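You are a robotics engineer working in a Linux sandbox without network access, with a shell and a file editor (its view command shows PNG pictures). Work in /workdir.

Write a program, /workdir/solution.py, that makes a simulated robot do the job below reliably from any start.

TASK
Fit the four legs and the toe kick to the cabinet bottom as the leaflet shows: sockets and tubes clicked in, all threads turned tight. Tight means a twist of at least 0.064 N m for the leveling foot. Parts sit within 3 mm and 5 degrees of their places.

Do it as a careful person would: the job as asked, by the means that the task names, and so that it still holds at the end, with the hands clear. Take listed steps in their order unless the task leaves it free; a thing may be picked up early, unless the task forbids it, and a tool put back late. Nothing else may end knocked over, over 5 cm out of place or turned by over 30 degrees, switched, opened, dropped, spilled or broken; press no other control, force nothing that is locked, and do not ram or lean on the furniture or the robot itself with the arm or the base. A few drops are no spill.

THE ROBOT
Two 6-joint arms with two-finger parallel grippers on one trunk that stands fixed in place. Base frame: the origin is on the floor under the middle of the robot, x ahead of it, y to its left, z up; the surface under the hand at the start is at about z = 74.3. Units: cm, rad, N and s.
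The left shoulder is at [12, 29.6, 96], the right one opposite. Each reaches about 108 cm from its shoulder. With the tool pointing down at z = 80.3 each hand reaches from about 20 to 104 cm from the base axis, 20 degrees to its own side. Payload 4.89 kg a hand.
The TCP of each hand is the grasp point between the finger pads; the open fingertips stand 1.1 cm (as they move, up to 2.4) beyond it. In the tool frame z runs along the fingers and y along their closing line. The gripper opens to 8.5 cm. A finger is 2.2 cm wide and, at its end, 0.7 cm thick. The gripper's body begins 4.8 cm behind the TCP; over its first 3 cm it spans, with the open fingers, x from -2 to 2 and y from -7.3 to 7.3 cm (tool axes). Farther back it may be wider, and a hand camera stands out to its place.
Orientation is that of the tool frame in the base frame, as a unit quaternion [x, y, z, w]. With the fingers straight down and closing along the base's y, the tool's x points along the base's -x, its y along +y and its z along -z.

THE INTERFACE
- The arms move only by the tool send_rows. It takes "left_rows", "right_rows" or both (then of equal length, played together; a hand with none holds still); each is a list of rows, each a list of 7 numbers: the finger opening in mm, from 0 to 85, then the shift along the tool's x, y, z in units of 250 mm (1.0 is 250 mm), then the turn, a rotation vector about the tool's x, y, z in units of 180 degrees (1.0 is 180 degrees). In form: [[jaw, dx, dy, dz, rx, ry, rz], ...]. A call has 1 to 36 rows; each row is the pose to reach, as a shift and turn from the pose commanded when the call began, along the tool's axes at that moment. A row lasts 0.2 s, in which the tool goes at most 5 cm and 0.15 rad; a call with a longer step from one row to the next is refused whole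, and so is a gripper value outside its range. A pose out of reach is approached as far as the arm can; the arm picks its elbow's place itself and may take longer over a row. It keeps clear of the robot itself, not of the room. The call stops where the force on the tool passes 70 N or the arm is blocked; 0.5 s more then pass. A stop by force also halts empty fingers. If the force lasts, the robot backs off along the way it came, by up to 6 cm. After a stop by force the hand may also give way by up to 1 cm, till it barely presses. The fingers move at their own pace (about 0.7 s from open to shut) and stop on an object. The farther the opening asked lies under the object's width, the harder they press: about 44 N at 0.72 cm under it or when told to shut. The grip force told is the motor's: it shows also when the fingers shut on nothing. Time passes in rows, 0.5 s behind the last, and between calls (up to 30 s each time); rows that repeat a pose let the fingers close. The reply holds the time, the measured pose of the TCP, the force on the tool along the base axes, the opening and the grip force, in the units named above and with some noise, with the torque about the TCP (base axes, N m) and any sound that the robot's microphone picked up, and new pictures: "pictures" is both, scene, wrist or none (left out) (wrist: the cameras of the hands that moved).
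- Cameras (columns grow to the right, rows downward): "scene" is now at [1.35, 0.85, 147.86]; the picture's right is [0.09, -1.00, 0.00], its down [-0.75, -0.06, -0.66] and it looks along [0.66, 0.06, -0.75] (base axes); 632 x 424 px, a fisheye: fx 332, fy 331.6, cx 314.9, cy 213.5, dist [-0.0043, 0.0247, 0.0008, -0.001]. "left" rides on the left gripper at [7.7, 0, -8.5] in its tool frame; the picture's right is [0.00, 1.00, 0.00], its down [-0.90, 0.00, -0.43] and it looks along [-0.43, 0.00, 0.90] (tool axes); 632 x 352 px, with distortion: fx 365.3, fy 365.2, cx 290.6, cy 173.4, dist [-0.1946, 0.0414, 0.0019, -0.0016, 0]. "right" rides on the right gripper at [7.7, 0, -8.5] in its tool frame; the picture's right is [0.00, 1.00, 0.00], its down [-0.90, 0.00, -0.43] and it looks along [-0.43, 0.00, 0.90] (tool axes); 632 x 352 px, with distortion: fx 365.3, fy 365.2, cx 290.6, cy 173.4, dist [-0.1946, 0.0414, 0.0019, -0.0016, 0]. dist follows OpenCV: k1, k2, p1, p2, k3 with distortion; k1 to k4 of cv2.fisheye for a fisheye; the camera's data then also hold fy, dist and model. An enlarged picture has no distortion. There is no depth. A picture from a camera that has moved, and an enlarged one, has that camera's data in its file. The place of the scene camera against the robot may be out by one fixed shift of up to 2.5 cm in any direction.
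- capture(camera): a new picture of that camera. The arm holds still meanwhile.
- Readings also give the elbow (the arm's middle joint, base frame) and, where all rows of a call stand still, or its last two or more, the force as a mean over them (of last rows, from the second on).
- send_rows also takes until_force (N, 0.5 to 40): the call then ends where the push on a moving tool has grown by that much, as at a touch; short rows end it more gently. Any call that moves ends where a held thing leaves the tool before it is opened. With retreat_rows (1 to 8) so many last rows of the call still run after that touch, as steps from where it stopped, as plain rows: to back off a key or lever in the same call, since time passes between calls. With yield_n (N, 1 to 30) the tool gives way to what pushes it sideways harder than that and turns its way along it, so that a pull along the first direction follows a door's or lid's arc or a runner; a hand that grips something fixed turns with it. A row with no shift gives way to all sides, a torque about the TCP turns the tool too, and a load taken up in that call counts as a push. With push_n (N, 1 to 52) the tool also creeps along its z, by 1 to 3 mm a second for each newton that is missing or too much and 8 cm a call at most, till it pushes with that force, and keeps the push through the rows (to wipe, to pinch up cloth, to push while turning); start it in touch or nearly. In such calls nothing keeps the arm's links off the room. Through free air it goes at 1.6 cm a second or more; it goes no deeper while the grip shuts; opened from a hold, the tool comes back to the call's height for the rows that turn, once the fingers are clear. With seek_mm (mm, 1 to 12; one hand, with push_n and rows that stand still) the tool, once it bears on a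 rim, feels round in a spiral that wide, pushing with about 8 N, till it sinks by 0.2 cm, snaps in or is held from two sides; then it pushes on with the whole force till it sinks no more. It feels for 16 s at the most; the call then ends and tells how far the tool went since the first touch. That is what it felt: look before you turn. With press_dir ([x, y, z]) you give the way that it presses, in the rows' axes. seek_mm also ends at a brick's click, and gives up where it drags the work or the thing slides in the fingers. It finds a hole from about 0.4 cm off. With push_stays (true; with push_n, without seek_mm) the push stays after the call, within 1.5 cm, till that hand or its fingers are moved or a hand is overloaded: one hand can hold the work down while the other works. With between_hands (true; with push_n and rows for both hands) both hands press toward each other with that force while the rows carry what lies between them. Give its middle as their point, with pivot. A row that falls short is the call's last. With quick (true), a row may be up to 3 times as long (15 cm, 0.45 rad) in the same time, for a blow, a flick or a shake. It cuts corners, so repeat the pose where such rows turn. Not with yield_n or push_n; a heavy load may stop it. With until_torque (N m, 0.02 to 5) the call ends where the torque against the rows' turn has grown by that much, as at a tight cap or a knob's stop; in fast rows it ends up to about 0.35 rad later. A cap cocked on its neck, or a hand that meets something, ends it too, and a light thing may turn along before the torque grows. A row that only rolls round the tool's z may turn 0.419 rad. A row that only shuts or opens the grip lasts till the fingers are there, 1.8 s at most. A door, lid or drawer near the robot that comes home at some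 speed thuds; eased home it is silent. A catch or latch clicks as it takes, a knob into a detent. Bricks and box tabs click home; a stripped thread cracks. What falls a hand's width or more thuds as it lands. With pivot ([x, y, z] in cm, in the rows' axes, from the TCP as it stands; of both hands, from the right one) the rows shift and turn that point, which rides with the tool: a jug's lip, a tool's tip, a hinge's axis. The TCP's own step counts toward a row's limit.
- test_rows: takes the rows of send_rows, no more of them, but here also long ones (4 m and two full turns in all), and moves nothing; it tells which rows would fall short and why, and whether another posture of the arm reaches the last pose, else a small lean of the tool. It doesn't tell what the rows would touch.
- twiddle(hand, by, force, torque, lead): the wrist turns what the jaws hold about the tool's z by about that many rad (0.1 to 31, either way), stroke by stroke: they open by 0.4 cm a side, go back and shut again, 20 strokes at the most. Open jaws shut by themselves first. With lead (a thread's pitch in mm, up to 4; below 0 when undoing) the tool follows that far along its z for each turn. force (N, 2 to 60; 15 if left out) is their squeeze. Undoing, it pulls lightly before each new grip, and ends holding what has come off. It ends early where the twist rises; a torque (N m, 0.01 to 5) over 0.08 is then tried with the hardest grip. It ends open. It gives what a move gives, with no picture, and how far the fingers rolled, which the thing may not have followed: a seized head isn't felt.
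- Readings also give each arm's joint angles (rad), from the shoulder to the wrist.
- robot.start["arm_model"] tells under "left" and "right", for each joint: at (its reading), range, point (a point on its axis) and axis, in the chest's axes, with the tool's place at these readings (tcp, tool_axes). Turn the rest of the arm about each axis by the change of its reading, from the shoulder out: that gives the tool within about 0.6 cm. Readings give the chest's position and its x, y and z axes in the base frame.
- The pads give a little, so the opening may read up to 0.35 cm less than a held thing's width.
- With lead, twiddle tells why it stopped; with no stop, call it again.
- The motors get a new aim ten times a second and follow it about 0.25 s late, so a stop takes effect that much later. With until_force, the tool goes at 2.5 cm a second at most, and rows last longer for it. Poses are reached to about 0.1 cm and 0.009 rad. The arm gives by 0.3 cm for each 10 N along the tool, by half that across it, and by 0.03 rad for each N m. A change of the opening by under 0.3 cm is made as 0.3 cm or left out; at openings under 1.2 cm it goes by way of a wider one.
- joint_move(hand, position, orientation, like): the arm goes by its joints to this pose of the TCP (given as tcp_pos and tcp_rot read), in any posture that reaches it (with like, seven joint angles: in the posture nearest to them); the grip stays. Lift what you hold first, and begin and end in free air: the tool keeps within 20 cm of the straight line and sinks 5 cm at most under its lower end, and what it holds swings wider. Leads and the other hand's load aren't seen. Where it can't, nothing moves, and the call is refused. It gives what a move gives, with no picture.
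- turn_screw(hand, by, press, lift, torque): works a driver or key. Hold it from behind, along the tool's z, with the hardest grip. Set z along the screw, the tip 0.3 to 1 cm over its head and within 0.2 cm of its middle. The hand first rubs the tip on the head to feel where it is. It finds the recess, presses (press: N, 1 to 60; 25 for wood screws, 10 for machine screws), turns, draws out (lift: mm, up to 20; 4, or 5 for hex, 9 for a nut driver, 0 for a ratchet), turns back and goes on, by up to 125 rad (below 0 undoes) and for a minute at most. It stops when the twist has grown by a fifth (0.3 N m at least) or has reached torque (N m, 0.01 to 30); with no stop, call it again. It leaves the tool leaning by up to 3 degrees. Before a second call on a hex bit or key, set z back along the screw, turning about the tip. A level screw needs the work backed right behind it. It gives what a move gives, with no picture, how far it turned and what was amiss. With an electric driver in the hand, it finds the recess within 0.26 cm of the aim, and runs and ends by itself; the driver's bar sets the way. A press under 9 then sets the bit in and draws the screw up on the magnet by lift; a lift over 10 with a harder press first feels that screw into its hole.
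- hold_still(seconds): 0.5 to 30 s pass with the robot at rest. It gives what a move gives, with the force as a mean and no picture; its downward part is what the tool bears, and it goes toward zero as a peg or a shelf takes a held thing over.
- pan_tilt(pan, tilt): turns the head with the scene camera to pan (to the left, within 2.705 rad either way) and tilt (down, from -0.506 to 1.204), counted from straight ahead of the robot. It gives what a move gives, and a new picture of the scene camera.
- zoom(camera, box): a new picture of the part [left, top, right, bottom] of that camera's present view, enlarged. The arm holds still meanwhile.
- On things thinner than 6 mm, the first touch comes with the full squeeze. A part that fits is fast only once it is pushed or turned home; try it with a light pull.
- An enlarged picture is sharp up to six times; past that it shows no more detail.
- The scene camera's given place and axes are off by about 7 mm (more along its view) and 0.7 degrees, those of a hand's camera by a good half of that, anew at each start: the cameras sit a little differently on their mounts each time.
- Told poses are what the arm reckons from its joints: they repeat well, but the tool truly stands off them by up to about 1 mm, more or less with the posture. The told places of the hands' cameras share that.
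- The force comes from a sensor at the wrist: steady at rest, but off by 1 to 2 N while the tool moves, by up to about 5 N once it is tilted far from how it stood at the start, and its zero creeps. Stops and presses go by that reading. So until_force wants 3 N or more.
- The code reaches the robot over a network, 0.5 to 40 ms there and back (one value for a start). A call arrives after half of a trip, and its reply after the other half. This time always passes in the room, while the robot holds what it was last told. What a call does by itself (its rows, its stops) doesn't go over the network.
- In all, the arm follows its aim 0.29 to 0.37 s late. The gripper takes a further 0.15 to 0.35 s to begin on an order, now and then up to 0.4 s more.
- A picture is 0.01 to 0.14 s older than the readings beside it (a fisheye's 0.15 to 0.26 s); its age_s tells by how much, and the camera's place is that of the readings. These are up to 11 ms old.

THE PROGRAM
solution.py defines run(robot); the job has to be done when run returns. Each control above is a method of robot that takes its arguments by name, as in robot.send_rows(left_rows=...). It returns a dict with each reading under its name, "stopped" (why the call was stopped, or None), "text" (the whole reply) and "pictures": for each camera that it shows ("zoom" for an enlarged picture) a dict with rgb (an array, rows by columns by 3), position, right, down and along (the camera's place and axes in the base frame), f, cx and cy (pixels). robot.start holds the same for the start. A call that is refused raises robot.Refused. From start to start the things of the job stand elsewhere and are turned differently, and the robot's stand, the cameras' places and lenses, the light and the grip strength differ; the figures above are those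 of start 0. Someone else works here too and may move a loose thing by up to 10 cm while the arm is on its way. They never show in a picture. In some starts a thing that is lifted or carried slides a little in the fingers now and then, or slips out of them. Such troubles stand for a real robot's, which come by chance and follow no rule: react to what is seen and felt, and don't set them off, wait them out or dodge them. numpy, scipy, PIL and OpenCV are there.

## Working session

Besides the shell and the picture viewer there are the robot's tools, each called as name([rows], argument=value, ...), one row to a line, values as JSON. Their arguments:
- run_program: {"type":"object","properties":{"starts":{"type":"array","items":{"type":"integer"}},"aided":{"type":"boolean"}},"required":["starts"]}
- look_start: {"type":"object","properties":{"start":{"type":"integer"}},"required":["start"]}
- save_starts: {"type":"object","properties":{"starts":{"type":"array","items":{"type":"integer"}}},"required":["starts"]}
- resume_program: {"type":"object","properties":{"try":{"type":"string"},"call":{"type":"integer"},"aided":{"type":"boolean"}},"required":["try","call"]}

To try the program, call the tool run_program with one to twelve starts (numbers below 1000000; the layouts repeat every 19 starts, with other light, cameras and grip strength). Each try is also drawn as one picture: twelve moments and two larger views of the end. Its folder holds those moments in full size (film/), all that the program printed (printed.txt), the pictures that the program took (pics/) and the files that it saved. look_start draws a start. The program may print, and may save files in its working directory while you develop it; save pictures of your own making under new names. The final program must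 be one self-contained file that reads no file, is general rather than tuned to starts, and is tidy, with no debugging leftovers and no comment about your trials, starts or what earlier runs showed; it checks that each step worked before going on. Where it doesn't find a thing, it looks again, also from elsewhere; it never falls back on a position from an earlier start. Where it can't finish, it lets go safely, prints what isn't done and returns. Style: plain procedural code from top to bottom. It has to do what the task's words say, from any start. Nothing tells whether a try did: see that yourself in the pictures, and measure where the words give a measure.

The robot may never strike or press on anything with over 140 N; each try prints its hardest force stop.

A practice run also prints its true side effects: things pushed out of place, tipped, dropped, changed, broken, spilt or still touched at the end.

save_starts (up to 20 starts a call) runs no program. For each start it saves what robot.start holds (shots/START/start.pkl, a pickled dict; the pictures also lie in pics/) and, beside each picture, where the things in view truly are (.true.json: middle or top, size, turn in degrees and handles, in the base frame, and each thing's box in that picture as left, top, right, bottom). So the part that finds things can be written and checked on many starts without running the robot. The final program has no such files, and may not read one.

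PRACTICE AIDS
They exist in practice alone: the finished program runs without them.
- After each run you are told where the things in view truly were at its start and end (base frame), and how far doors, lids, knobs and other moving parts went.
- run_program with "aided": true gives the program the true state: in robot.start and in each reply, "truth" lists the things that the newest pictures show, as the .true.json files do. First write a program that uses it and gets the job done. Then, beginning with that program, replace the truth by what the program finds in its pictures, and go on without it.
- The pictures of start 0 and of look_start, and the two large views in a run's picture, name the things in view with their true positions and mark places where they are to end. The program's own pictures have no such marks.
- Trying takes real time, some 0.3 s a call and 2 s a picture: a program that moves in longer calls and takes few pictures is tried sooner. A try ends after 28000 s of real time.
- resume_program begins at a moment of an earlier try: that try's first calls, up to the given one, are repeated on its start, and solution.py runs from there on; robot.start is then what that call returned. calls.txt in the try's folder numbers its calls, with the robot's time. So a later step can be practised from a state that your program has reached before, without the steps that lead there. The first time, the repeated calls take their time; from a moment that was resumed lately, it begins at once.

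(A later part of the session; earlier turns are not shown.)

```bash
cd /workdir && cat src/p1.py src/p3.py
```

```text
"""Fit four legs and the toe kick to the cabinet bottom, in the leaflet's order.

Units are cm, rad and N. A pose is a 4 x 4 matrix in the base frame.
"""
import itertools
import math

import cv2
import numpy as np
from scipy.optimize import least_squares
from scipy.spatial.transform import Rotation

PI = math.pi
X, Y, Z = np.eye(3)
HANDS = ("left", "right")
SIDE = {"left": 1, "right": -1}


class Failed(Exception):
    """A step did not work."""


# ---------------------------------------------------------------- poses

def turn(axis, angle):
    """Rotation matrix about a unit axis; one for each angle if several are given."""
    return Rotation.from_rotvec(np.multiply.outer(angle, axis)).as_matrix()


def pose(position=(0, 0, 0), rotation=np.eye(3)):
    position, rotation = np.asarray(position, float), np.asarray(rotation, float)
    result = np.zeros(np.broadcast_shapes(position.shape[:-1], rotation.shape[:-2]) + (4, 4))
    result[..., :3, :3], result[..., :3, 3], result[..., 3, 3] = rotation, position, 1
    return result


def inverse(frame):
    return np.linalg.inv(frame)


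def apply(frame, points):
    return np.asarray(points, float) @ frame[:3, :3].T + frame[:3, 3]


def shifted(frame, shift):
    return pose(frame[..., :3, 3] + shift, frame[..., :3, :3])


def turned(frame, rotation, point):
    """The frame turned about a point of the base frame."""
    return pose(point - rotation @ point, rotation) @ frame


def rotation_vector(rotation):
    return Rotation.from_matrix(rotation).as_rotvec()


def gap_between(first, second):
    """How far poses are apart, with turns counted at a lever of 10 cm."""
    error = inverse(first) @ second
    return np.maximum(length(error[..., :3, 3]), 10 * length(rotation_vector(error[..., :3, :3])))


def yaw_of(frame):
    return math.atan2(frame[1, 0], frame[0, 0])


def wrapped(angle, period=2 * PI):
    return (angle + period / 2) % period - period / 2


def length(vector):
    return np.linalg.norm(vector, axis=-1)


def unit(vector):
    return vector / np.maximum(length(vector), 1e-9)[..., None]


def circle_angles(count):
    return np.arange(count) * 2 * PI / count


def levelling(up):
    """The shortest rotation that brings a direction onto the vertical."""
    axis = np.cross(up, Z)
    return turn(unit(axis) if length(axis) > 1e-6 else Y, math.atan2(length(axis), up[2]))


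# ---------------------------------------------------------------- the parts

def cylinder(radius, *levels, at=(0, 0), sides=32):
    return np.array([[at[0] + radius * math.cos(a), at[1] + radius * math.sin(a), z]
                     for z in levels for a in circle_angles(sides)])


def block(xs, ys, zs):
    return np.array(list(itertools.product(xs, ys, zs)), float)


def rounded(points, radius):
    directions = unit(np.array([d for d in itertools.product((-1, 0, 1), repeat=3) if any(d)], float))
    return (points[:, None] + radius * directions).reshape(-1, 3)


def leaning(degrees):
    return np.array([math.sin(math.radians(degrees)), 0, math.cos(math.radians(degrees))])


# The panel's frame lies in the middle of its top, with x pointing away from FRONT.
LEGS = [(9.2, -9.8), (9.2, 9.8), (-5.2, -9.8), (-5.2, 9.8)]
FRONT_LEGS = LEGS[2:]
PEGS = list(itertools.product((-1.6, 1.6), repeat=2))
HOLES = np.array([[x + a, y + b, 0] for x, y in LEGS for a, b in PEGS])
HOLDER_HOLES = list(itertools.product((-4.1, 4.1), repeat=2))
PANEL_HEIGHT = 2.1
HOLDER_HEIGHT = 2.5
FOOT_HEIGHT = 3.45
PITCH = 0.4
BOARD_AHEAD = 4.63

# What stands round the table, in the frame of the panel as it is first found: a railing, a bench and a wall.
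ROOM = [block((-110, 60), (65, 90), [23]), block((12, 60), (-90, -66), [14]), block((46, 70), (-90, 90), [120])]

# Weights of red, green and blue by which a surface stands out from what lies around it.
DARK, PALE, BLUE = (-1.2, 0, 1), (-1, 0, 1.2), (-1, 0, 1)
BRIGHT, DIM = (0.5, 0.5, 0), (-0.5, -0.5, 0)

# Each shape is a set of convex pieces with its origin at the bottom of its axis.
SHAPE = {
    "socket": [rounded(block((-2.45, 2.45), (-2.45, 2.45), (1.15, 1.35)), 0.25),
               np.vstack([cylinder(2.0, 1.6, 3.4), cylinder(1.9, 3.5)])]
    + [cylinder(0.37, 0, 0.9, at=peg, sides=8) for peg in PEGS],
    "tube": [cylinder(1.7, 1.8, 8.6), cylinder(1.3, 0, 1.8)],
    "clip": [cylinder(2.15, 0, 1.8), block((-3.4, -2.1), (-0.25, 0.25), (0, 1.5)),
             np.vstack([block((-3.75, -3.4), (-0.8, 0.8), (0, 1.5)), block((-3.75, -3.4), (-0.25, 0.25), [2.3])])],
    "foot": [np.vstack([cylinder(2.52, 2.1, 3.3), cylinder(2.37, 3.45)]),
             np.vstack([cylinder(0.9, 0.2, 2.1), cylinder(0.7, 0)])],
    "board": [block((-0.6, 0.6), np.linspace(-14, 14, 15), (0, 10))],
    "panel": [block((-14, 14), (-15, 15), [0])],
    "holder": [block((-6.65, 6.65), (-6.65, 6.65), (-HOLDER_HEIGHT, 0))],
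}
VERTICES = {kind: np.vstack(pieces) for kind, pieces in SHAPE.items()}
MIDDLE = {kind: (points.min(0) + points.max(0)) / 2 * Z for kind, points in VERTICES.items()}
BRACKETS = [block((0.6, 1.6), (y - 1.3, y + 1.3), (2.2, 4.9)) for y in (-9.8, 9.8)]

# Outlines to look for: pieces, their colour, and the direction they must be seen from.
OUTLINES = {
    "socket": [(SHAPE["socket"], DARK, None), ([cylinder(1.33, 3.33)], DIM, Z)],
    "tube": [(SHAPE["tube"], DARK, None)],
    "clip": [(SHAPE["clip"], BLUE, None)],
    "foot": [(SHAPE["foot"], PALE, None), ([cylinder(1.9, 3.45)], DIM, Z), ([cylinder(1.2, 3.45)], BRIGHT, Z)],
    "board": [([block((-0.6, 0.6), (-14, 14), [10])], BRIGHT, Z)],
    "panel": [(SHAPE["panel"], BRIGHT, Z), ([cylinder(0.4, 0, at=hole, sides=12) for hole in HOLES], DIM, Z)],
    "holder": [(SHAPE["holder"], BRIGHT, Z), ([cylinder(1.07, 0, at=hole) for hole in HOLDER_HOLES], DIM, Z)],
}

# The ways a part can lie: its direction that then points up, the number and range of its
# headings, and a handicap for the ways that are unusual.
RESTS = {
    "socket": [(Z, 6, PI / 2, 0), (-Z, 6, PI / 2, 0.08), (leaning(110), 16, 2 * PI, 0.08)],
    "tube": [(X, 24, 2 * PI, 0), (Z, 1, 0, 0.1), (-Z, 1, 0, 0.1)],
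    "clip": [(Z, 24, 2 * PI, 0), (leaning(175), 24, 2 * PI, 0.05), (Y, 16, 2 * PI, 0.08)],
    "foot": [(Z, 1, 0, 0), (leaning(25), 12, 2 * PI, 0.05), (leaning(49), 16, 2 * PI, 0), (X, 16, 2 * PI, 0),
             (-Z, 1, 0, 0.1)],
}
PARTS = ("socket", "tube", "clip", "foot")
ROUND_PARTS = ("tube", "foot")

# Height of a fitted part's origin over the panel.
SEATED = {"socket": -0.9, "tube": 0.8, "clip": 2.6, "foot": 7.45}
# The same where it first meets the part that takes it.
MOUTH = {"socket": 0.0, "tube": 2.6, "clip": 9.4, "foot": 9.4}
# How far it then sinks in without force.
FREE_WAY = {"socket": 0.8, "tube": 1.45, "clip": 1.5, "foot": 0.65}


def middle_of(kind, frame):
    return apply(frame, MIDDLE[kind])


def bottom_of(kind, frame):
    return apply(frame, VERTICES[kind])[:, 2].min()


def resting(kind, rotation, point, level):
    """The pose of a thing that lies on a level with its middle over a point."""
    position = np.array([point[0], point[1], 0]) - rotation @ MIDDLE[kind]
    position[2] = level - (VERTICES[kind] @ rotation[2]).min()
    return pose(position, rotation)


def fingertip(width):
    """How far the fingertips stand beyond the TCP at an opening."""
    return 1.07 + 0.95 * (math.sqrt(5.715 ** 2 - (width / 2 - 0.49) ** 2) - 4.304)


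def finger_pieces(width):
    """Both fingers as convex pieces in the tool frame."""
    tip, half = fingertip(width), width / 2
    finger = [np.vstack([block((-1.1, 1.1), (half, half + 0.7), [tip]),
                         block((-1.1, 1.1), (half, half + 1.3), (tip - 1.8, tip - 3.8))]),
              np.vstack([block((-1.4, 1.4), (half, half + 1.4), [tip - 3.8]),
                         block((-1.8, 1.8), (half + 0.3, half + 3.0), [tip - 5.8])])]
    return [piece * [1, side, 1] for piece in finger for side in (-1, 1)]


# ---------------------------------------------------------------- what is known

state = {}


# ---------------------------------------------------------------- room and reach

ARM_BASE = {"left": np.array([6.0, 42, 96]), "right": np.array([6.0, -42, 96])}
LONGEST_STRETCH = 81.4
DOWN = np.diag([-1.0, 1, -1])
CAMERA_PLACE, CAMERA_AXIS = np.array([7.7, 0, -8.5]), unit(np.array([-0.43, 0, 0.9]))


def nearest_hand(point):
    return min(HANDS, key=lambda hand: length(point - ARM_BASE[hand]))


def tool_rotation(heading, tilt=0.0):
    """Fingers down, camera on the side away from the heading, then tipped toward the heading."""
    return turn(Z, heading) @ turn(Y, -np.asarray(tilt)) @ DOWN


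def arm_posture(hand, tools):
    """Swing, pitch, lean and roll of the wrist, stretch of the arm, and points along the wrist."""
    along, camera_side = tools[..., :3, 2], tools[..., :3, 0]
    wrist = tools[..., :3, 3] - 24.2 * along
    offset = wrist - ARM_BASE[hand]
    swing = np.arctan2(offset[..., 1], offset[..., 0]) + SIDE[hand] * np.arcsin(13.4 / length(offset[..., :2]).clip(14))
    outward = np.stack([np.cos(swing), np.sin(swing), 0 * swing], -1)
    across = np.cross(Z, outward)
    link = unit(np.cross(along, across))
    joint = wrist - 10 * link
    stretch = np.hypot(((joint - ARM_BASE[hand]) * outward).sum(-1), joint[..., 2] - ARM_BASE[hand][2])
    angles = np.stack([swing, np.arctan2(link[..., 2], (link * outward).sum(-1)), np.arcsin((along * across).sum(-1).clip(-1, 1)),
                       np.arctan2((np.cross(link, camera_side) * along).sum(-1), -(link * camera_side).sum(-1))], -1)
    points = [wrist, (wrist + joint) / 2] + [joint + SIDE[hand] * side * across for side in (0, 7, 13)]
    return angles, stretch, np.stack(points, -2)


def wrist_rotation(angles):
    swing, pitch, lean, roll = np.moveaxis(angles, -1, 0)
    return turn(Z, swing) @ turn(Y, -pitch) @ turn(X, lean) @ turn(Z, roll) @ DOWN


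def strain(hand, tools, rise=0.0):
    """How awkward poses are for an arm that must also get so much higher; infinite out of reach."""
    angles, stretch, points = arm_posture(hand, shifted(tools, rise * Z))
    _, pitch, lean, roll = np.moveaxis(angles, -1, 0)
    possible = (stretch < LONGEST_STRETCH) & (abs(roll) < 2.95) & (abs(lean) < 1.05) & (pitch > -0.9) & (pitch < 1.3)
    possible &= (points[..., 0].min(-1) > 14) & (length(points[..., :2]).min(-1) > 28)
    possible &= abs(points[..., 1] - state["room"][1, 3]).max(-1) < 78
    cost = 0.015 * (stretch - 74).clip(0) ** 2 + 0.04 * roll ** 2 + 0.3 * lean ** 2 + 0.8 * pitch.clip(max=0) ** 2
    return np.where(possible, cost, np.inf)


def within_reach(hand, tools):
    """The poses, drawn in toward the shoulder as far as it takes."""
    for _ in range(4):
        excess = (arm_posture(hand, tools)[1] - LONGEST_STRETCH + 0.05).clip(0)
        tools = shifted(tools, unit((ARM_BASE[hand] - tools[..., :3, 3]) * (X + Y)) * 1.1 * excess[..., None])
    return tools


def gripper_balls(width):
    """The gripper and its camera as balls in the tool frame: x, y, z and radius."""
    tip, half = fingertip(width), width / 2
    finger = [(x, half + 0.35, tip - back, 0.37) for x in (-0.8, 0, 0.8) for back in (0.33, 1.1)]
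    finger += [(side * x, y, z, radius) for side in (-1, 1) for x, y, z, radius in (
        (1.05, half + 0.65, tip - 0.05, 0), (0.5, half + 0.65, tip - 2, 0.65), (0.5, half + 0.7, tip - 3.1, 0.7),
        (0.4, half + 1, tip - 4.3, 1.1), (0.9, half / 2 + 1.3, tip - 6.5, 1.2))]
    finger += list(np.linspace((0, half + 2.3, tip - 5, 0.9), (0, min(5.7 + half / 4, 6.4), -6.3 - 0.6 * half, 1.1), 4))
    finger += [(0, 2, -6.8, 2), (0, 3.5, -8.6, 2), (-5.4, 1.1, -8.2, 0.3)]
    body = [(0, 0, z, 4.1) for z in (-11.5, -14.5, -18, -21)]
    body += [(0, 0, -6.8, 2), (8.3, 0, -9.7, 2.2), (5.2, 0, -11.3, 1.2), (-4.3, 0, -9.4, 1.5), (-4.3, 0, -11.2, 1.5)]
    return np.vstack([finger, np.multiply(finger, [1, -1, 1, 1]), body])


def footprint(points):
    """An upright prism round some points: middle, direction, half sides, corner radius and top."""
    hull = cv2.convexHull(points[:, :2].astype(np.float32))
    (x, y), (first, second), degrees = cv2.minAreaRect(hull)
    radius = min(first, second) / 2 if cv2.contourArea(hull) < 0.88 * first * second else 0
    angle = math.radians(degrees)
    return [x, y, math.cos(angle), math.sin(angle), first / 2 - radius, second / 2 - radius, radius, points[:, 2].max()]


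def seat(kind, leg, height=None):
    """The pose of a part on a leg, fitted unless a height over the panel is given."""
    return state["panel"] @ pose([*leg, SEATED[kind] if height is None else height])


def fitted_pieces(kinds=PARTS, without=None):
    """The pieces of the parts fitted so far, in the panel's frame."""
    return [apply(place, piece) for (kind, leg), place in state["fitted"].items()
            if kind in kinds and leg != without for piece in SHAPE[kind][:3 if kind == "clip" else 2]]


def obstacles(without_part=None, without_leg=None):
    solids = [apply(state["panel"], piece) for piece in SHAPE["panel"] + fitted_pieces(without=without_leg)]
    solids += state["walls"] + [state["room"][:3, 3] + piece for piece in ROOM]
    if state["holder"] is not None:
        solids.append(apply(state["holder"], VERTICES["holder"]))
    if state["stand"] is not None:
        solids.append(apply(state["stand"], block((-2.3, 2.3), (-5.1, 5.1), [1.5])))
    if state["board"] is not None:
        solids += [apply(state["board"], piece) for piece in SHAPE["board"] + BRACKETS]
    for part in state["loose"]:
        if part is not without_part:
            solids += [apply(part["pose"], piece) for piece in SHAPE[part["kind"]][:3]]
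    return np.array([footprint(points) for points in solids])


def distance_to(prisms, points):
    """Signed distance from each point to the nearest prism, up to 10 cm."""
    nearest = np.full(points.shape[:-1], 10.0)
    for x, y, cos, sin, half_x, half_y, radius, top in prisms:
        size = half_x + half_y + radius + 10
        near = (points[..., 2] < top + 10) & (abs(points[..., 1] - y) < size) & (abs(points[..., 0] - x) < size)
        dx, dy, above = (points[near] - [x, y, top]).T
        u, v = abs(dx * cos + dy * sin) - half_x, abs(dy * cos - dx * sin) - half_y
        beside = np.hypot(u.clip(0), v.clip(0)) + np.maximum(u, v).clip(max=0) - radius
        nearest[near] = np.minimum(nearest[near], np.hypot(beside.clip(0), above.clip(0)) + np.maximum(beside, above).clip(max=0))
    return nearest


def clearance(hand, tools, width, prisms, floor, load=np.zeros((0, 3)), headroom=0.05):
    """The gap between each pose of the hand, with its load, and what stands higher than the floor."""
    balls = np.vstack([gripper_balls(width), np.c_[load, np.zeros(len(load))]])
    centres = balls[:, :3] @ np.swapaxes(tools[..., :3, :3], -1, -2) + tools[..., None, :3, 3]
    centres = np.concatenate([centres, arm_posture(hand, tools)[2]], -2)
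    radii = np.append(balls[:, 3], [6.5] * 5)
    gaps = (distance_to(prisms[prisms[:, 7] > floor + 0.35], centres) - radii).min(-1)
    return np.where((centres[..., 2] - radii).min(-1) > floor + headroom, gaps, -1)


def blocked(eyes, points, prisms):
    """The share of the points that each eye can't see."""
    rays = unit(eyes[..., None, :] - points)
    probes = points[:, None] + rays[..., None, :] * np.arange(1, 16, 0.7)[:, None]
    return (distance_to(prisms, probes) < 0).any(-1).mean(-1)


# ---------------------------------------------------------------- choosing grasps

def spans(headings, x=0.0, aside=0.0):
    """For each heading of the hand, that heading and the point of a part midway between the pads."""
    return [(heading, x - aside * math.sin(heading), aside * math.cos(heading)) for heading in headings]


# The ways to hold each part, the usual one first: the width across the pads, the spans, the hand's
# greatest tilt against the part's axis, and the grips. A grip tells at what height the fingers'
# middle line crosses the span's point and how far below it the fingertips may come.
ROUND = circle_angles(24)
HOLDS = {
    "socket": [(4.0, spans(ROUND), 1.2, [(3.2, 1.2)]), (5.4, spans(circle_angles(4)), PI, [(1.25, 0.85)])],
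    "tube": [(3.4, spans(circle_angles(48)), PI, [(5.6, 1.35), (4.4, 1.35), (7.0, 1.35), (5.6, 0.5), (3.2, 0.5), (7.4, 0.5)])],
    "clip": [(4.3, spans(ROUND[abs(np.sin(ROUND)) < 0.72]), PI, [(1.5, 1.15)]),
             (0.8, spans(ROUND[np.sin(ROUND) < 0.6], aside=1.75) + spans(ROUND[np.sin(ROUND) > -0.6], aside=-1.75), 0.46,
              [(1.5, 1.1), (1.6, 0.8)]),
             (5.9, spans((-PI / 2, PI / 2), -0.8), PI, [(1.5, 1.15)])],
    "foot": [(5.05, spans(ROUND), PI, [(2.75, 1.4), (3.0, 0.9), (2.15, 1.0)])],
}
# The directions of each part that may point up when it is laid down anew, the best one first.
LAYINGS = {"socket": [Z, leaning(110)], "tube": [X], "clip": [Z, Y, -Y], "foot": [Z, leaning(49), X]}
# The tilts of the hand against the part's axis with which it can be fitted: least, best and most.
FITTING_TILTS = {"socket": (-0.31, 0, 0.8), "tube": (0.55, 0.8, 1.1), "clip": (-0.31, 0, 0.65), "foot": (0, 0, 0.21)}


def squared_up(kind, frame):
    """The same pose, with a round part spun about its axis till its y axis is level."""
    if kind not in ROUND_PARTS or abs(frame[2, 2]) > 0.999:
        return frame
    across = unit(np.cross(frame[:3, 2], Z))
    return pose(frame[:3, 3], np.array([np.cross(across, frame[:3, 2]), across, frame[:3, 2]]).T)


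def grasps(kind, frame, hold):
    """Tool poses in the part's frame that come from above, their costs and their tilts."""
    width, places, greatest_tilt, grips = hold
    tilts = np.append(np.arange(-21, 21) * 0.15, [0.04, 0.07, 0.1, 0.125, 0.175, 0.2] if kind == "foot" else [])
    place, tilt, grip = (values.ravel() for values in np.meshgrid(np.arange(len(places)), tilts, np.arange(len(grips))))
    (heading, x, y), (crossing, drop) = np.array(places)[place].T, np.array(grips)[grip].T
    rotations = tool_rotation(heading, tilt)
    pointing = (frame[2, :3] @ rotations)[:, 1:]
    slant = np.arccos(-pointing[:, 1].clip(-1, 1))
    beyond = ((drop - 1.1 * np.sin(slant)) / np.cos(slant).clip(0.3)).clip(0.4, 1.3)
    tools = pose(np.c_[x, y, crossing] - rotations[:, :, 2] * (fingertip(width) - beyond)[:, None], rotations)
    usable = (abs(pointing[:, 0]) < 0.52) & (pointing[:, 1] < -0.42) & (abs(tilt) < greatest_tilt + 0.01)
    costs = 0.25 * grip + 8 * abs(pointing[:, 0]) + 0.5 * (1 + pointing[:, 1])
    return tools[usable], costs[usable], tilt[usable]


def pose_costs(hand, tools, width, prisms, floor, rise, load=np.zeros((0, 3))):
    """The cost of putting the hand at each pose from above."""
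    costs = np.maximum(strain(hand, tools), strain(hand, tools, rise))
    reachable = np.isfinite(costs)
    gaps = clearance(hand, tools[reachable], width, prisms, floor, load)
    costs[reachable] += np.where(gaps > 0.05, 0.5 / gaps.clip(0.05, 2), np.inf)
    return costs


def backed_off(tools, distance):
    """The poses moved upward in the plane of the pads."""
    closing = tools[..., :3, 1]
    return shifted(tools, distance * unit(Z - closing[..., 2:] * closing))


def pick_costs(hand, part, tools, width):
    """Costs of the grasps of a lying part, and for each how far to open the fingers."""
    prisms, floor, goals = obstacles(part), bottom_of(part["kind"], part["pose"]), part["pose"] @ tools
    openings = width + np.array([1.6, 0.7])
    shut = pose_costs(hand, goals, width, prisms, floor + 0.15, 2)
    costs = [np.max([shut] + [pose_costs(hand, backed_off(goals, back), opening, prisms, floor, 2) for back in (0, 2.5)], 0) + extra
             for opening, extra in zip(openings, (0, 0.8))]
    failures = sum(gap_between(goals, failed) < 4.5 for failed in state["failed grasps"])
    unseen = part.get("seen by") not in (None, hand)
    return np.min(costs, 0) + 4 * failures + 1.5 * unseen, openings[np.argmin(costs, 0)]


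def seat_choices(kind, leg):
    count = {"socket": 4, "clip": 1}.get(kind, 36)
    return seat(kind, leg) @ pose(rotation=turn(Z, circle_angles(count)))


def seat_costs(hand, kind, leg, tools, width, without_part=None):
    rise = MOUTH[kind] - SEATED[kind] + 0.6
    return pose_costs(hand, tools, width + 1.6, obstacles(without_part, leg), state["panel"][2, 3], rise)


def cheapest(costs, count):
    order = np.argsort(costs)[:count]
    return order[np.isfinite(costs[order])]


def direct_plan(part, leg):
    """The best grasp, by either hand, with which a part can go straight to its seat."""
    kind = part["kind"]
    width = HOLDS[kind][0][0]
    tools, costs, tilts = grasps(kind, part["pose"], HOLDS[kind][0])
    least, best, most = FITTING_TILTS[kind]
    fitting = (tilts >= least) & (tilts <= most)
    tools, costs = tools[fitting], (costs + (8 if kind == "foot" else 1.5) * abs(tilts - best))[fitting]
    plan = {"cost": np.inf}
    for hand in HANDS:
        totals, openings = pick_costs(hand, part, tools, width)
        good = cheapest(totals + costs, 40)
        if len(good):
            placing = seat_costs(hand, kind, leg, seat_choices(kind, leg)[:, None] @ tools[good], width, part)
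            totals = totals[good] + costs[good] + placing.min(0)
            if totals.min() < plan["cost"]:
                choice = good[totals.argmin()]
                plan = {"cost": totals.min(), "hand": hand, "grasp": tools[choice], "opening": openings[choice],
                        "width": width, "stage": None}
    return plan


def staging_places(kind, up):
    """Poses in which a part can be laid on the middle of the panel or on the table beside it."""
    spots = [apply(state["panel"], spot) for spot in ((-7, 0, 0), (2, 0, 0), (-8, 30, -PANEL_HEIGHT), (-8, -46, -PANEL_HEIGHT))]
    return np.array([resting(kind, turn(Z, heading) @ levelling(up), spot, spot[2]) for spot in spots for heading in circle_angles(12)])


def staging_costs(hand, kind, places, tools, width, without_part=None):
    """Costs of laying a part at each place with each grasp."""
    prisms, costs = obstacles(without_part), np.full((len(places), len(tools)), np.inf)
    for row, place in zip(costs, places):
        floor, from_above = bottom_of(kind, place), (place @ tools)[:, 2, 2] < -0.42
        if distance_to(prisms[prisms[:, 7] > floor + 0.35], apply(place, VERTICES[kind])).min() > 1.5:
            row[from_above] = pose_costs(hand, place @ tools[from_above], width + 1.6, prisms, floor, 3)
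            row += 0.02 * length(place[:3, 3] - state["panel"][:3, 3])
    return costs


def spins(kind):
    """The turns about its axis that leave a part the same."""
    return pose(rotation=turn(Z, circle_angles(72 if kind in ROUND_PARTS else 1)))


def staged_plan(part, leg, hold, up, taken_as=None):
    """The best way to lay a part down anew, with a certain direction of it pointing up.

    With taken_as, the part is gripped as if it lay in that pose.
    """
    kind, width = part["kind"], hold[0]
    taken_as = part["pose"] if taken_as is None else taken_as
    tools, costs, _ = grasps(kind, taken_as, hold)
    tools = inverse(part["pose"]) @ taken_as @ tools
    places, options = staging_places(kind, up), []
    for hand in HANDS:
        picking, openings = pick_costs(hand, part, tools, width)
        good = cheapest(picking + costs, 80)
        if len(good):
            spun = spins(kind)[:, None] @ tools[good]
            upright = spun[(3 * abs(spun[..., :3, 1] @ up) + spun[..., :3, 2] @ up).argmin(0), np.arange(len(good))]
            totals = staging_costs(hand, kind, places, upright, width, part) + (picking + costs)[good]
            options += [{"cost": row.min() + 3, "hand": hand, "grasp": tools[choice], "opening": openings[choice], "width": width,
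                         "stage": place} for place, row, choice in zip(places, totals, good[totals.argmin(1)])]
    plan = {"cost": np.inf}
    for option in sorted(options, key=lambda option: option["cost"]):
        if option["cost"] + 1.5 >= plan["cost"]:
            break
        option["cost"] += min(direct_plan({"kind": kind, "pose": option["stage"]}, leg)["cost"], 15)
        plan = min(plan, option, key=lambda option: option["cost"])
    return plan


def plan_for(part, leg):
    """How to get a part to a leg: directly if that is easy, or else by way of laying it down anew."""
    kind = part["kind"]
    part["pose"] = squared_up(kind, part["pose"])
    plan = direct_plan(part, leg)
    for rank, (up, hold) in enumerate(itertools.product(LAYINGS[kind], HOLDS[kind])):
        if plan["cost"] > 6 + 3 * rank:
            staged = staged_plan(part, leg, hold, up)
            plan = min(plan, dict(staged, cost=staged["cost"] + 3 * rank), key=lambda option: option["cost"])
    if "grasp" not in plan and kind == "foot" and part["pose"][2, 2] > -0.5:
        head = apply(part["pose"], 2.7 * Z)
        upright = resting(kind, np.eye(3), head, bottom_of(kind, part["pose"]))
        plan = staged_plan(part, leg, HOLDS[kind][0], part["pose"][2, :3], taken_as=upright)
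    return dict(plan, part=part)
```

```bash
cd /workdir && cat src/p2.py
```

```text
# ---------------------------------------------------------------- pictures

def camera_pose(view):
    return pose(view["position"], np.array([view["right"], view["down"], view["along"]]).T)


def make_picture(view, camera, mount=np.eye(4)):
    """An undistorted picture with its corrected camera pose; mount corrects the told one."""
    rgb = cv2.GaussianBlur(view["rgb"].astype(np.float32), (0, 0), 0.7)
    light, told = cv2.GaussianBlur(view["rgb"].astype(np.float32) ** 2, (0, 0), 0.7), camera_pose(view)
    return {"camera": camera, "rgb": rgb, "told": told, "pose": told @ mount, "f": view["f"],
            "centre": np.array([view["cx"], view["cy"]]), "light": light, "glow": 2 * cv2.GaussianBlur(light, (0, 0), 5) + 1200,
            "hidden": np.zeros(rgb.shape[:2], bool)}


def project(picture, points):
    local = apply(inverse(picture["pose"]), points)
    return local[..., :2] / np.maximum(local[..., 2:], 0.5) * picture["f"] + picture["centre"]


def depth_of(picture, points):
    return (points - picture["pose"][:3, 3]) @ picture["pose"][:3, 2]


def on_level(picture, pixels, level):
    """Where the rays through pixels meet a horizontal plane."""
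    flat = (np.asarray(pixels, float) - picture["centre"]) / picture["f"]
    rays = flat @ picture["pose"][:3, :2].T + picture["pose"][:3, 2]
    eye = picture["pose"][:3, 3]
    return eye + rays * ((level - eye[2]) / np.minimum(rays[..., 2:], -1e-3))


def sample(image, pixels, outside=0):
    pixels = np.atleast_2d(pixels).astype(np.float32)
    grid = pixels.reshape(len(pixels), -1, 2)
    values = cv2.remap(np.asarray(image, np.float32), grid, None, cv2.INTER_LINEAR, borderValue=(outside,) * 3)
    return values.reshape(pixels.shape[:-1] + image.shape[2:])


def drawn(outlines, shape):
    mask = np.zeros(shape, np.uint8)
    for pixels in outlines:
        cv2.fillConvexPoly(mask, cv2.convexHull(np.round(pixels * 8).astype(np.int32)), 1, shift=3)
    return mask


def silhouette(picture, pieces, frame):
    return drawn([project(picture, apply(frame, piece)) for piece in pieces], picture["hidden"].shape)


def round_kernel(radius):
    size = 2 * int(max(round(radius), 1)) + 1
    return cv2.getStructuringElement(cv2.MORPH_ELLIPSE, (size, size))


def hide(picture, pieces, frame, margin=0.15):
    """The same picture with a known thing in the foreground masked."""
    scale = picture["f"] / max(depth_of(picture, frame[:3, 3]), 8)
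    mask = cv2.dilate(silhouette(picture, pieces, frame), round_kernel(margin * scale))
    return dict(picture, hidden=picture["hidden"] | (mask > 0))


def colour_masks(picture):
    """Grey, blue and light wooden areas, told apart from the prevailing wood colour."""
    if "masks" not in picture:
        red, green, blue = np.moveaxis(np.log(cv2.GaussianBlur(picture["rgb"], (0, 0), 1.0) + 6), 2, 0)
        free = ~picture["hidden"]
        cold, verdant = blue - red, green - (red + blue) / 2
        cold, verdant = cold - np.percentile(cold[free], 35), verdant - np.median(verdant[free])
        wood = (cold < 0.14) & free
        light = np.exp(green - np.percentile(green[wood], 30))
        picture["masks"] = {"grey": (cold > 0.15) & (cold < 0.65) & (verdant < 0.1),
                            "blue": (cold > 0.6) & (verdant < 0.15), "light": light}
    return picture["masks"]


# ---------------------------------------------------------------- fitting outlines

def outline_samples(picture, pieces, frame):
    """Points on the visible outline of convex pieces, their pixels and outward directions."""
    points, steps = [], []
    for piece in pieces:
        corners = apply(frame, piece)
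        order = cv2.convexHull(project(picture, corners).astype(np.float32), returnPoints=False).ravel()
        ring = corners[np.append(order, order[0])]
        run = np.append(0, np.cumsum(length(np.diff(ring, axis=0))))
        spacing = max(0.2, run[-1] / 160)
        marks = np.arange(spacing / 2, run[-1], spacing)
        edge = np.searchsorted(run, marks) - 1
        step = unit(ring[edge + 1] - ring[edge])
        points.append(ring[edge] + step * (marks - run[edge])[:, None])
        steps.append(step)
    points, steps = np.vstack(points), np.vstack(steps)
    pixels = project(picture, points)
    outward = unit(project(picture, points + 0.05 * steps) - pixels)[:, ::-1] * [1, -1]
    own = silhouette(picture, pieces, frame)
    keep = (depth_of(picture, points) > 4) & (sample(own, pixels + 2 * outward) < 0.5)
    for side in (-4, 0, 4):
        keep &= sample(picture["hidden"], pixels + side * outward, outside=1) < 0.01
    return points[keep], pixels[keep], outward[keep]


def edge_matches(picture, outline, frame, search):
    """For each outline point, the plane through the camera and the edge found near it."""
    pieces, colour, facing = outline
    eye = picture["pose"][:3, 3]
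    if facing is not None and unit(eye - apply(frame, pieces[0].mean(0))) @ frame[:3, :3] @ facing < 0.25:
        return None
    points, pixels, outward = outline_samples(picture, pieces, frame)
    if len(points) < 3:
        return None
    scale = picture["f"] / depth_of(picture, points)
    reach = np.maximum(search * scale, 3)[:, None]
    offsets = np.arange(-int(reach.max()) - 2, int(reach.max()) + 3)
    probes = pixels[:, None] + offsets[:, None] * outward[:, None]
    profile, glow = sample(picture["light"], probes, outside=np.nan), sample(picture["glow"], probes[:, 1:-1], outside=1)
    profile[sample(picture["hidden"], probes) > 0] = np.nan
    fall = np.nan_to_num((profile[:, :-2] - profile[:, 2:]) / glow @ colour).clip(0)
    offsets = offsets[1:-1]
    best = (fall * np.exp(-0.7 * (offsets / reach) ** 2) * (abs(offsets) <= reach)).argmax(1).clip(1, len(offsets) - 2)
    before, peak, after = (fall[np.arange(len(points)), best + k] for k in (-1, 0, 1))
    offset = offsets[best] + (0.5 * (after - before) / np.maximum(2 * peak - before - after, 1e-3)).clip(-1, 1)
    tangent = ((pixels + offset[:, None] * outward - picture["centre"]) * outward).sum(1) / picture["f"]
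    normals = unit(np.c_[outward, -tangent]) @ picture["pose"][:3, :3].T
    gaps = ((eye - points) * normals).sum(1)
    trust = ((peak - 0.02) / 0.06).clip(0, 1) * (peak / np.percentile(peak + 1e-3, 60)).clip(0, 1)
    return np.c_[points, normals, gaps, trust, (peak > 0.04) & (abs(offset) < np.maximum(0.07 * scale, 1))]


def fit(outlines, frame, pictures, spread, pivot, search=0.6, axes=np.eye(3)):
    """Move a pose till its outlines lie on edges; also gives the share of points that do.

    spread holds how far the pose may be off: three shifts and three turns about the axes.
    """
    stiffness = np.diag(1 / np.square(spread))
    moved = np.zeros(6)
    while True:
        matches = [edge_matches(picture, outline, frame, search) for picture in pictures for outline in outlines]
        matches = [match for match in matches if match is not None]
        if sum(map(len, matches)) < 15:
            return frame, 0.0
        points, normals, gaps, trust, hits = np.split(np.vstack(matches), [3, 6, 7, 8], axis=1)
        if search < 0.1:
            return frame, float(hits.mean())
        gaps, trust, step = gaps.ravel(), trust.ravel(), np.zeros(6)
        slopes = np.hstack([normals @ axes, np.cross(points - pivot, normals) @ axes])
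        for softness in (0.5, 0.3, 0.2):
            weights = trust / (1 + ((gaps - slopes @ step) / (softness * search)) ** 2) / 0.06 ** 2
            step = np.linalg.solve(slopes.T * weights @ slopes + stiffness, slopes.T @ (weights * gaps) - stiffness @ moved)
        frame = shifted(turned(frame, Rotation.from_rotvec(axes @ step[3:]).as_matrix(), pivot), axes @ step[:3])
        pivot, moved, search = pivot + axes @ step[:3], moved + step, search * 0.72


def fit_part(kind, frame, picture, rise=0.02, lean=0.005, search=0.6):
    """Refine a part's pose; rise and lean tell how far it may leave its level."""
    return fit(OUTLINES[kind], frame, [picture], [1, 1, rise, lean, lean, 0.5], middle_of(kind, frame), search)


# ---------------------------------------------------------------- finding things

def guesses(picture, kind, evidence, point, level, stray):
    """For each way a thing can lie, the poses near a point whose shape covers the evidence best.

    The evidence is 1 where a pixel has the thing's colour, -1 where not and 0 where it is hidden.
    """
    size = length(VERTICES[kind] - MIDDLE[kind]).max()
    scale = picture["f"] / depth_of(picture, point)
    inner, step = 26, size * scale / 18
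    outer = inner + int(stray * scale / step) + 1
    pixel = project(picture, point)
    grid = np.stack(np.meshgrid(*[np.arange(-outer, outer + 1)] * 2), -1)
    patch = sample(evidence, pixel + grid * step)
    found = []
    for up, count, period, rarity in RESTS[kind]:
        scored = []
        for heading in np.arange(count) * period / count:
            frame = resting(kind, turn(Z, heading) @ levelling(up), point, level)
            middle = middle_of(kind, frame)
            shape = drawn([(project(picture, apply(frame, piece)) - project(picture, middle)) / step + inner
                           for piece in SHAPE[kind]], (2 * inner + 1,) * 2).astype(np.float32)
            rim = cv2.dilate(shape, round_kernel(2)) - shape
            scores = cv2.matchTemplate(patch, 0.6 * shape / shape.sum() - 0.4 * rim / rim.sum(), cv2.TM_CCORR)
            _, score, _, corner = cv2.minMaxLoc(scores)
            place = on_level(picture, pixel + (np.array(corner) + inner - outer) * step, middle[2])
            scored.append((score, rarity, kind, shifted(frame, place - middle)))
        scored.sort(key=lambda guess: -guess[0])
        found += [(score - rarity - 0.06 * rank, *rest) for rank, (score, *rest) in enumerate(scored[:3])]
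    return found


def filled(mask, largest):
    """The mask with its holes closed, up to an area."""
    mask = mask.astype(np.uint8)
    for contour in cv2.findContours(mask, cv2.RETR_LIST, cv2.CHAIN_APPROX_SIMPLE)[0]:
        if cv2.contourArea(contour) < largest:
            cv2.drawContours(mask, [contour], 0, 1, -1)
    return mask > 0


def share_in_sight(picture, kind, frame):
    shape = silhouette(picture, SHAPE[kind], frame) > 0
    framed = sample(np.ones_like(shape), project(picture, apply(frame, VERTICES[kind]))) > 0
    return framed.mean() * (1 - picture["hidden"][shape].mean()) if shape.any() else 0.0


def cover(picture, kind, frame, evidence):
    """How much of a silhouette has the right colour, and how much of its surroundings has not."""
    shape = silhouette(picture, SHAPE[kind], frame)
    scale = picture["f"] / depth_of(picture, middle_of(kind, frame))
    rim = cv2.dilate(shape, round_kernel(0.6 * scale)) > cv2.dilate(shape, round_kernel(0.15 * scale))
    inside, outside = evidence[shape > 0], evidence[rim]
    return (inside > 0).sum() / max((inside != 0).sum(), 1), (outside < 0).sum() / max((outside != 0).sum(), 1)


def part_evidence(picture, colour):
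    scale = picture["f"] / (picture["pose"][2, 3] - state["table"])
    mask = filled(colour_masks(picture)[colour] & ~picture["hidden"], 12 * scale ** 2)
    return np.where(picture["hidden"], 0, 2 * mask - 1).astype(np.float32)


def find_parts(picture):
    """All loose parts that a picture shows on the table around the panel."""
    ground = on_level(picture, np.stack(np.indices(picture["hidden"].shape)[::-1], -1), state["table"] + 1.7)
    scales = picture["f"] / depth_of(picture, ground)
    region = within_work_area(ground) & ~drawn([project(picture, wall) for wall in state["walls"]], scales.shape).astype(bool)
    found, taken = [], np.zeros(scales.shape, bool)
    for colour in ("blue", "grey"):
        evidence = part_evidence(picture, colour) * ~taken
        untried = (evidence > 0) & region
        for _ in range(20):
            thickness = cv2.distanceTransform(np.pad(untried, 1).astype(np.uint8), cv2.DIST_L2, 3)[1:-1, 1:-1] / scales
            seed = np.unravel_index(thickness.argmax(), thickness.shape)
            if thickness[seed] < 0.75:
                break
            core = length(ground - ground[seed]) < thickness[seed] + 0.5
            light = np.percentile(colour_masks(picture)["light"][core & untried], 85)
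            kinds = ["clip"] if colour == "blue" else ["foot"] * int(light > 0.95) + ["socket", "tube"] * int(light < 1.2)
            part = best_part(picture, kinds, evidence, seed[::-1])
            untried &= ~core
            if part:
                found.append(part)
                taken |= cv2.dilate(silhouette(picture, SHAPE[part["kind"]], part["pose"]), round_kernel(0.1 * scales[seed])) > 0
                untried &= ~taken
                evidence[taken] = 0
    return found


def within_work_area(points):
    offset = points - state["room"][:3, 3]
    return (offset[..., 0] > -22) & (offset[..., 0] < 42) & (abs(offset[..., 1]) < 58)


def levels_near(point):
    """The heights at which a part may lie near a point."""
    x, y, _ = abs(apply(inverse(state["panel"]), point))
    levels = [state["table"]] * int(x > 12 or y > 13) + [state["table"] + PANEL_HEIGHT] * int(x < 15 and y < 16)
    if state["holder"] is not None and abs(apply(inverse(state["holder"]), point)[:2]).max() < 7.5:
        levels += [state["table"] + HOLDER_HEIGHT - 1.5, state["table"] + HOLDER_HEIGHT]
    return levels


def best_part(picture, kinds, evidence, pixel):
    """The part, if any, that explains the coloured area around a pixel."""
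    candidates = []
    for level in levels_near(on_level(picture, pixel, state["table"] + 3)):
        point = on_level(picture, pixel, level + 1.7)
        for kind in kinds:
            candidates += guesses(picture, kind, evidence, point, level, 3.5 if kind == "tube" else 2)

    def rated(kind, rarity, frame, edges):
        inside, clear = cover(picture, kind, frame, evidence)
        markings = share_on_edges(OUTLINES[kind][1:], frame, picture)
        score = (0.6 * edges + 0.4 * clear) * inside + 0.25 * max(markings - 0.5, 0) - rarity
        return {"kind": kind, "pose": frame, "rarity": rarity, "sight": share_in_sight(picture, kind, frame),
                "score": score if clear > 0.55 else 0, "failures": 0}

    candidates = sorted((guess for guess in candidates if guess[0] > 0.2), key=lambda guess: -guess[0])
    parts = [rated(kind, rarity, *fit_part(kind, frame, picture)) for _, rarity, kind, frame in candidates[:16]]
    if not parts:
        return None
    best = max(parts, key=lambda part: part["score"])
    rise = 0.5 if depth_of(picture, best["pose"][:3, 3]) < 35 else 0.1
    propped = rated(best["kind"], best["rarity"] + 0.1, *fit_part(best["kind"], best["pose"], picture, rise, 0.3))
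    raised = bottom_of(best["kind"], propped["pose"]) - bottom_of(best["kind"], best["pose"])
    tipped = length(propped["pose"][2, :3] - best["pose"][2, :3])
    if propped["score"] > best["score"] and raised > -0.3 and (raised > 0.5 or tipped > 0.14):
        best = propped
    return best if best["score"] > (0.62 if best["kind"] == "foot" else 0.5) and best["sight"] > 0.4 else None


def find_walls(picture):
    """Blocks of room behind large whitish faces: the labels of cartons, and the leaflet, which leans back."""
    scale = picture["f"] / depth_of(picture, state["panel"][:3, 3] + 25 * X)
    faces = filled(colour_masks(picture)["grey"], 150 * scale ** 2).astype(np.uint8)
    faces = cv2.morphologyEx(faces, cv2.MORPH_OPEN, np.ones((int(3 * scale), int(11 * scale))))
    eye, walls = picture["pose"][:3, 3], []
    for contour in cv2.findContours(faces, cv2.RETR_EXTERNAL, cv2.CHAIN_APPROX_SIMPLE)[0]:
        corners = cv2.approxPolyDP(cv2.convexHull(contour), 1.2 * scale, True)[:, 0].astype(float)
        steps = np.roll(corners, -1, 0) - corners
        bottom = steps[:, 0].argmin()
        left, right = on_level(picture, [corners[bottom] + steps[bottom], corners[bottom]], state["table"])
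        middle, along = (left + right) / 2, unit(right - left)
        behind = np.cross(Z, along)
        light = np.median(colour_masks(picture)["light"][drawn([corners], faces.shape) > 0])
        placed = within_work_area(middle - 8 * X) and middle[0] > state["room"][0, 3] + 12 and behind[0] > 0.7
        if light < 1.05 or length(right - left) < 10 or not placed:
            continue
        rays = on_level(picture, corners, state["table"]) - eye
        axes = np.array([along, behind, Z])
        face = (eye + rays * ((middle - eye) @ behind / (rays @ behind))[:, None] - middle) @ axes.T
        (first, _, _), (last, _, height) = face.min(0), face.max(0)
        if height < 15:
            walls.append(middle + block((first - 4, last + 4), (-3.5, 18), (0, height + 5)) @ axes)
        else:
            walls += [middle + block((first - 1.5, last + 1.5), (back, 18), (0, top)) @ axes
                      for back, top in ((0, 8), (1.7, 15), (3.2, height + 1))]
    return walls


def flat_guesses(picture, kind, level, centre, radius, cell=0.3):
    """Poses, best first, at which the picture shows the bright top of a panel, holder or board."""
    top = OUTLINES[kind][0][0][0]
    half_x, half_y = np.round(top.max(0)[:2] / cell).astype(int)
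    count = int(radius / cell) + max(half_x, half_y)
    grid = np.stack([*np.meshgrid(*[np.arange(-count, count + 1) * cell] * 2), np.zeros((2 * count + 1,) * 2)], -1)
    near = length(grid) < radius
    brightness = np.where(picture["hidden"], np.nan, np.log(picture["rgb"] + 10) @ np.float32(BRIGHT))
    found = []
    for heading in np.arange(0, PI, 0.05):
        frame = pose([centre[0], centre[1], level], turn(Z, heading))
        plan = sample(brightness, project(picture, apply(frame, grid)), outside=np.nan)
        score = 0
        for axis, half, span in ((1, half_x, half_y), (0, half_y, half_x)):
            rise = np.nan_to_num(np.roll(plan, -1, axis) - np.roll(plan, 1, axis))
            across, along = ((1, 3), (1, 2 * span + 1)) if axis else ((3, 1), (2 * span + 1, 1))
            for side in (-1, 1):
                edge = (-side * rise / (0.08 if kind == "board" else 0.25)).clip(-1, 1)
                edge = cv2.dilate(edge, np.ones(across)) if half > 5 else edge
                score = score + np.roll(cv2.blur(edge, along), -side * half, axis) * span / (2 * half_x + 2 * half_y)
        score = np.where(near, score, 0)
        for _ in range(3):
            peak = np.unravel_index(score.argmax(), score.shape)
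            found.append((score[peak], frame @ pose(grid[peak] - top[:, 2].max() * Z)))
            score[length(grid - grid[peak]) < 4] = 0
    distinct = []
    for _, frame in sorted(found, key=lambda guess: -guess[0]):
        if all(length(frame[:3, 3] - other[:3, 3]) > 4 for other in distinct):
            distinct.append(frame)
    return distinct[:4]


def fit_flat(outlines, frame, picture, search=0.6, rise=0.01):
    return fit(outlines, frame, [picture], [2, 2, rise, 1e-4, 1e-4, 0.1], frame[:3, 3], search)


def share_on_edges(outlines, frame, picture):
    return fit(outlines, frame, [picture], [1] * 6, frame[:3, 3], 0.09)[1]


def find_flat(picture, kind, outlines, level, centre, radius, rise=0.01):
    """The panel, holder or board near a point; None if it is not seen."""
    best, best_share = None, 0.4
    for guess in flat_guesses(picture, kind, level, centre, radius):
        for half_turns in (0, 1):
            frame, _ = fit_flat(outlines, guess @ pose(rotation=turn(Z, half_turns * PI)), picture, 0.9, rise)
            share = min(share_on_edges(some, frame, picture) for some in (outlines[:1], outlines[1:] or outlines))
            if share > best_share:
                best, best_share = frame, share
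    return best


def hole_spots(picture, panel):
    """Pixels of the middles of small dark spots."""
    radius = 0.4 * picture["f"] / depth_of(picture, panel[:3, 3])
    red = picture["rgb"][..., 0]
    shade = red / np.maximum(cv2.GaussianBlur(cv2.morphologyEx(red, cv2.MORPH_CLOSE, round_kernel(2.5 * radius)), (0, 0), 3), 1)
    count, labels, boxes, _ = cv2.connectedComponentsWithStats((shade < 0.72).astype(np.uint8))
    spots = []
    for label in range(1, count):
        _, _, width, height, area = boxes[label]
        if 0.25 < area / (PI * radius ** 2) < 3 and area > 0.55 * width * height:
            rows, columns = np.nonzero(cv2.dilate((labels == label).astype(np.uint8), np.ones((3, 3))))
            if not picture["hidden"][rows, columns].any() and 0 < rows.min() and rows.max() < len(red) - 1:
                spots.append(np.average([columns, rows], 1, ((0.9 - shade[rows, columns]) / 0.35).clip(1e-3, 1)))
    return np.reshape(spots, (-1, 2))


def matched_holes(picture, panel):
    """The panel's holes that a picture shows, and their pixels."""
    spots = hole_spots(picture, panel)
    gaps = on_level(picture, spots, panel[2, 3])[:, None] - apply(panel, HOLES)
    shifts = gaps[length(gaps) < 7]
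    if len(shifts) == 0:
        return HOLES[:0], spots[:0]
    shift = max(shifts, key=lambda shift: (1 - length(gaps - shift).min(0) / 1.2).clip(0).sum())
    spot, hole = np.nonzero(length(gaps - shift) < 0.9)
    return HOLES[hole], spots[spot]


def calibrate(pictures, panel, panel_spread, mount_spread):
    """A camera's true mount and the panel's pose, from the holes in several pictures."""
    matches = [(picture, *matched_holes(picture, panel)) for picture in pictures]
    matches = [match for match in matches if len(match[1]) > 8]
    if len(matches) < 0.6 * len(pictures):
        raise Failed("too few of the panel's holes are in sight")

    def unpack(values):
        mount = pose(values[:3], Rotation.from_rotvec(values[3:6]).as_matrix())
        return mount, shifted(panel, values[6:9]) @ pose(rotation=turn(Z, values[9]))

    def misses(values):
        mount, frame = unpack(values)
        return np.concatenate([(project(dict(picture, pose=picture["told"] @ mount), apply(frame, holes)) - spots).ravel()
                               for picture, holes, spots in matches])

    spread = np.concatenate([mount_spread, panel_spread])
    values = np.zeros(10)
    for loss in ("linear", "soft_l1"):
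        values = least_squares(lambda values: np.append(misses(values) / 0.4, values / spread), values, loss=loss).x
    if np.median(abs(misses(values))) > 0.6:
        raise Failed("the panel's holes don't agree between the pictures")
    return unpack(values)
```

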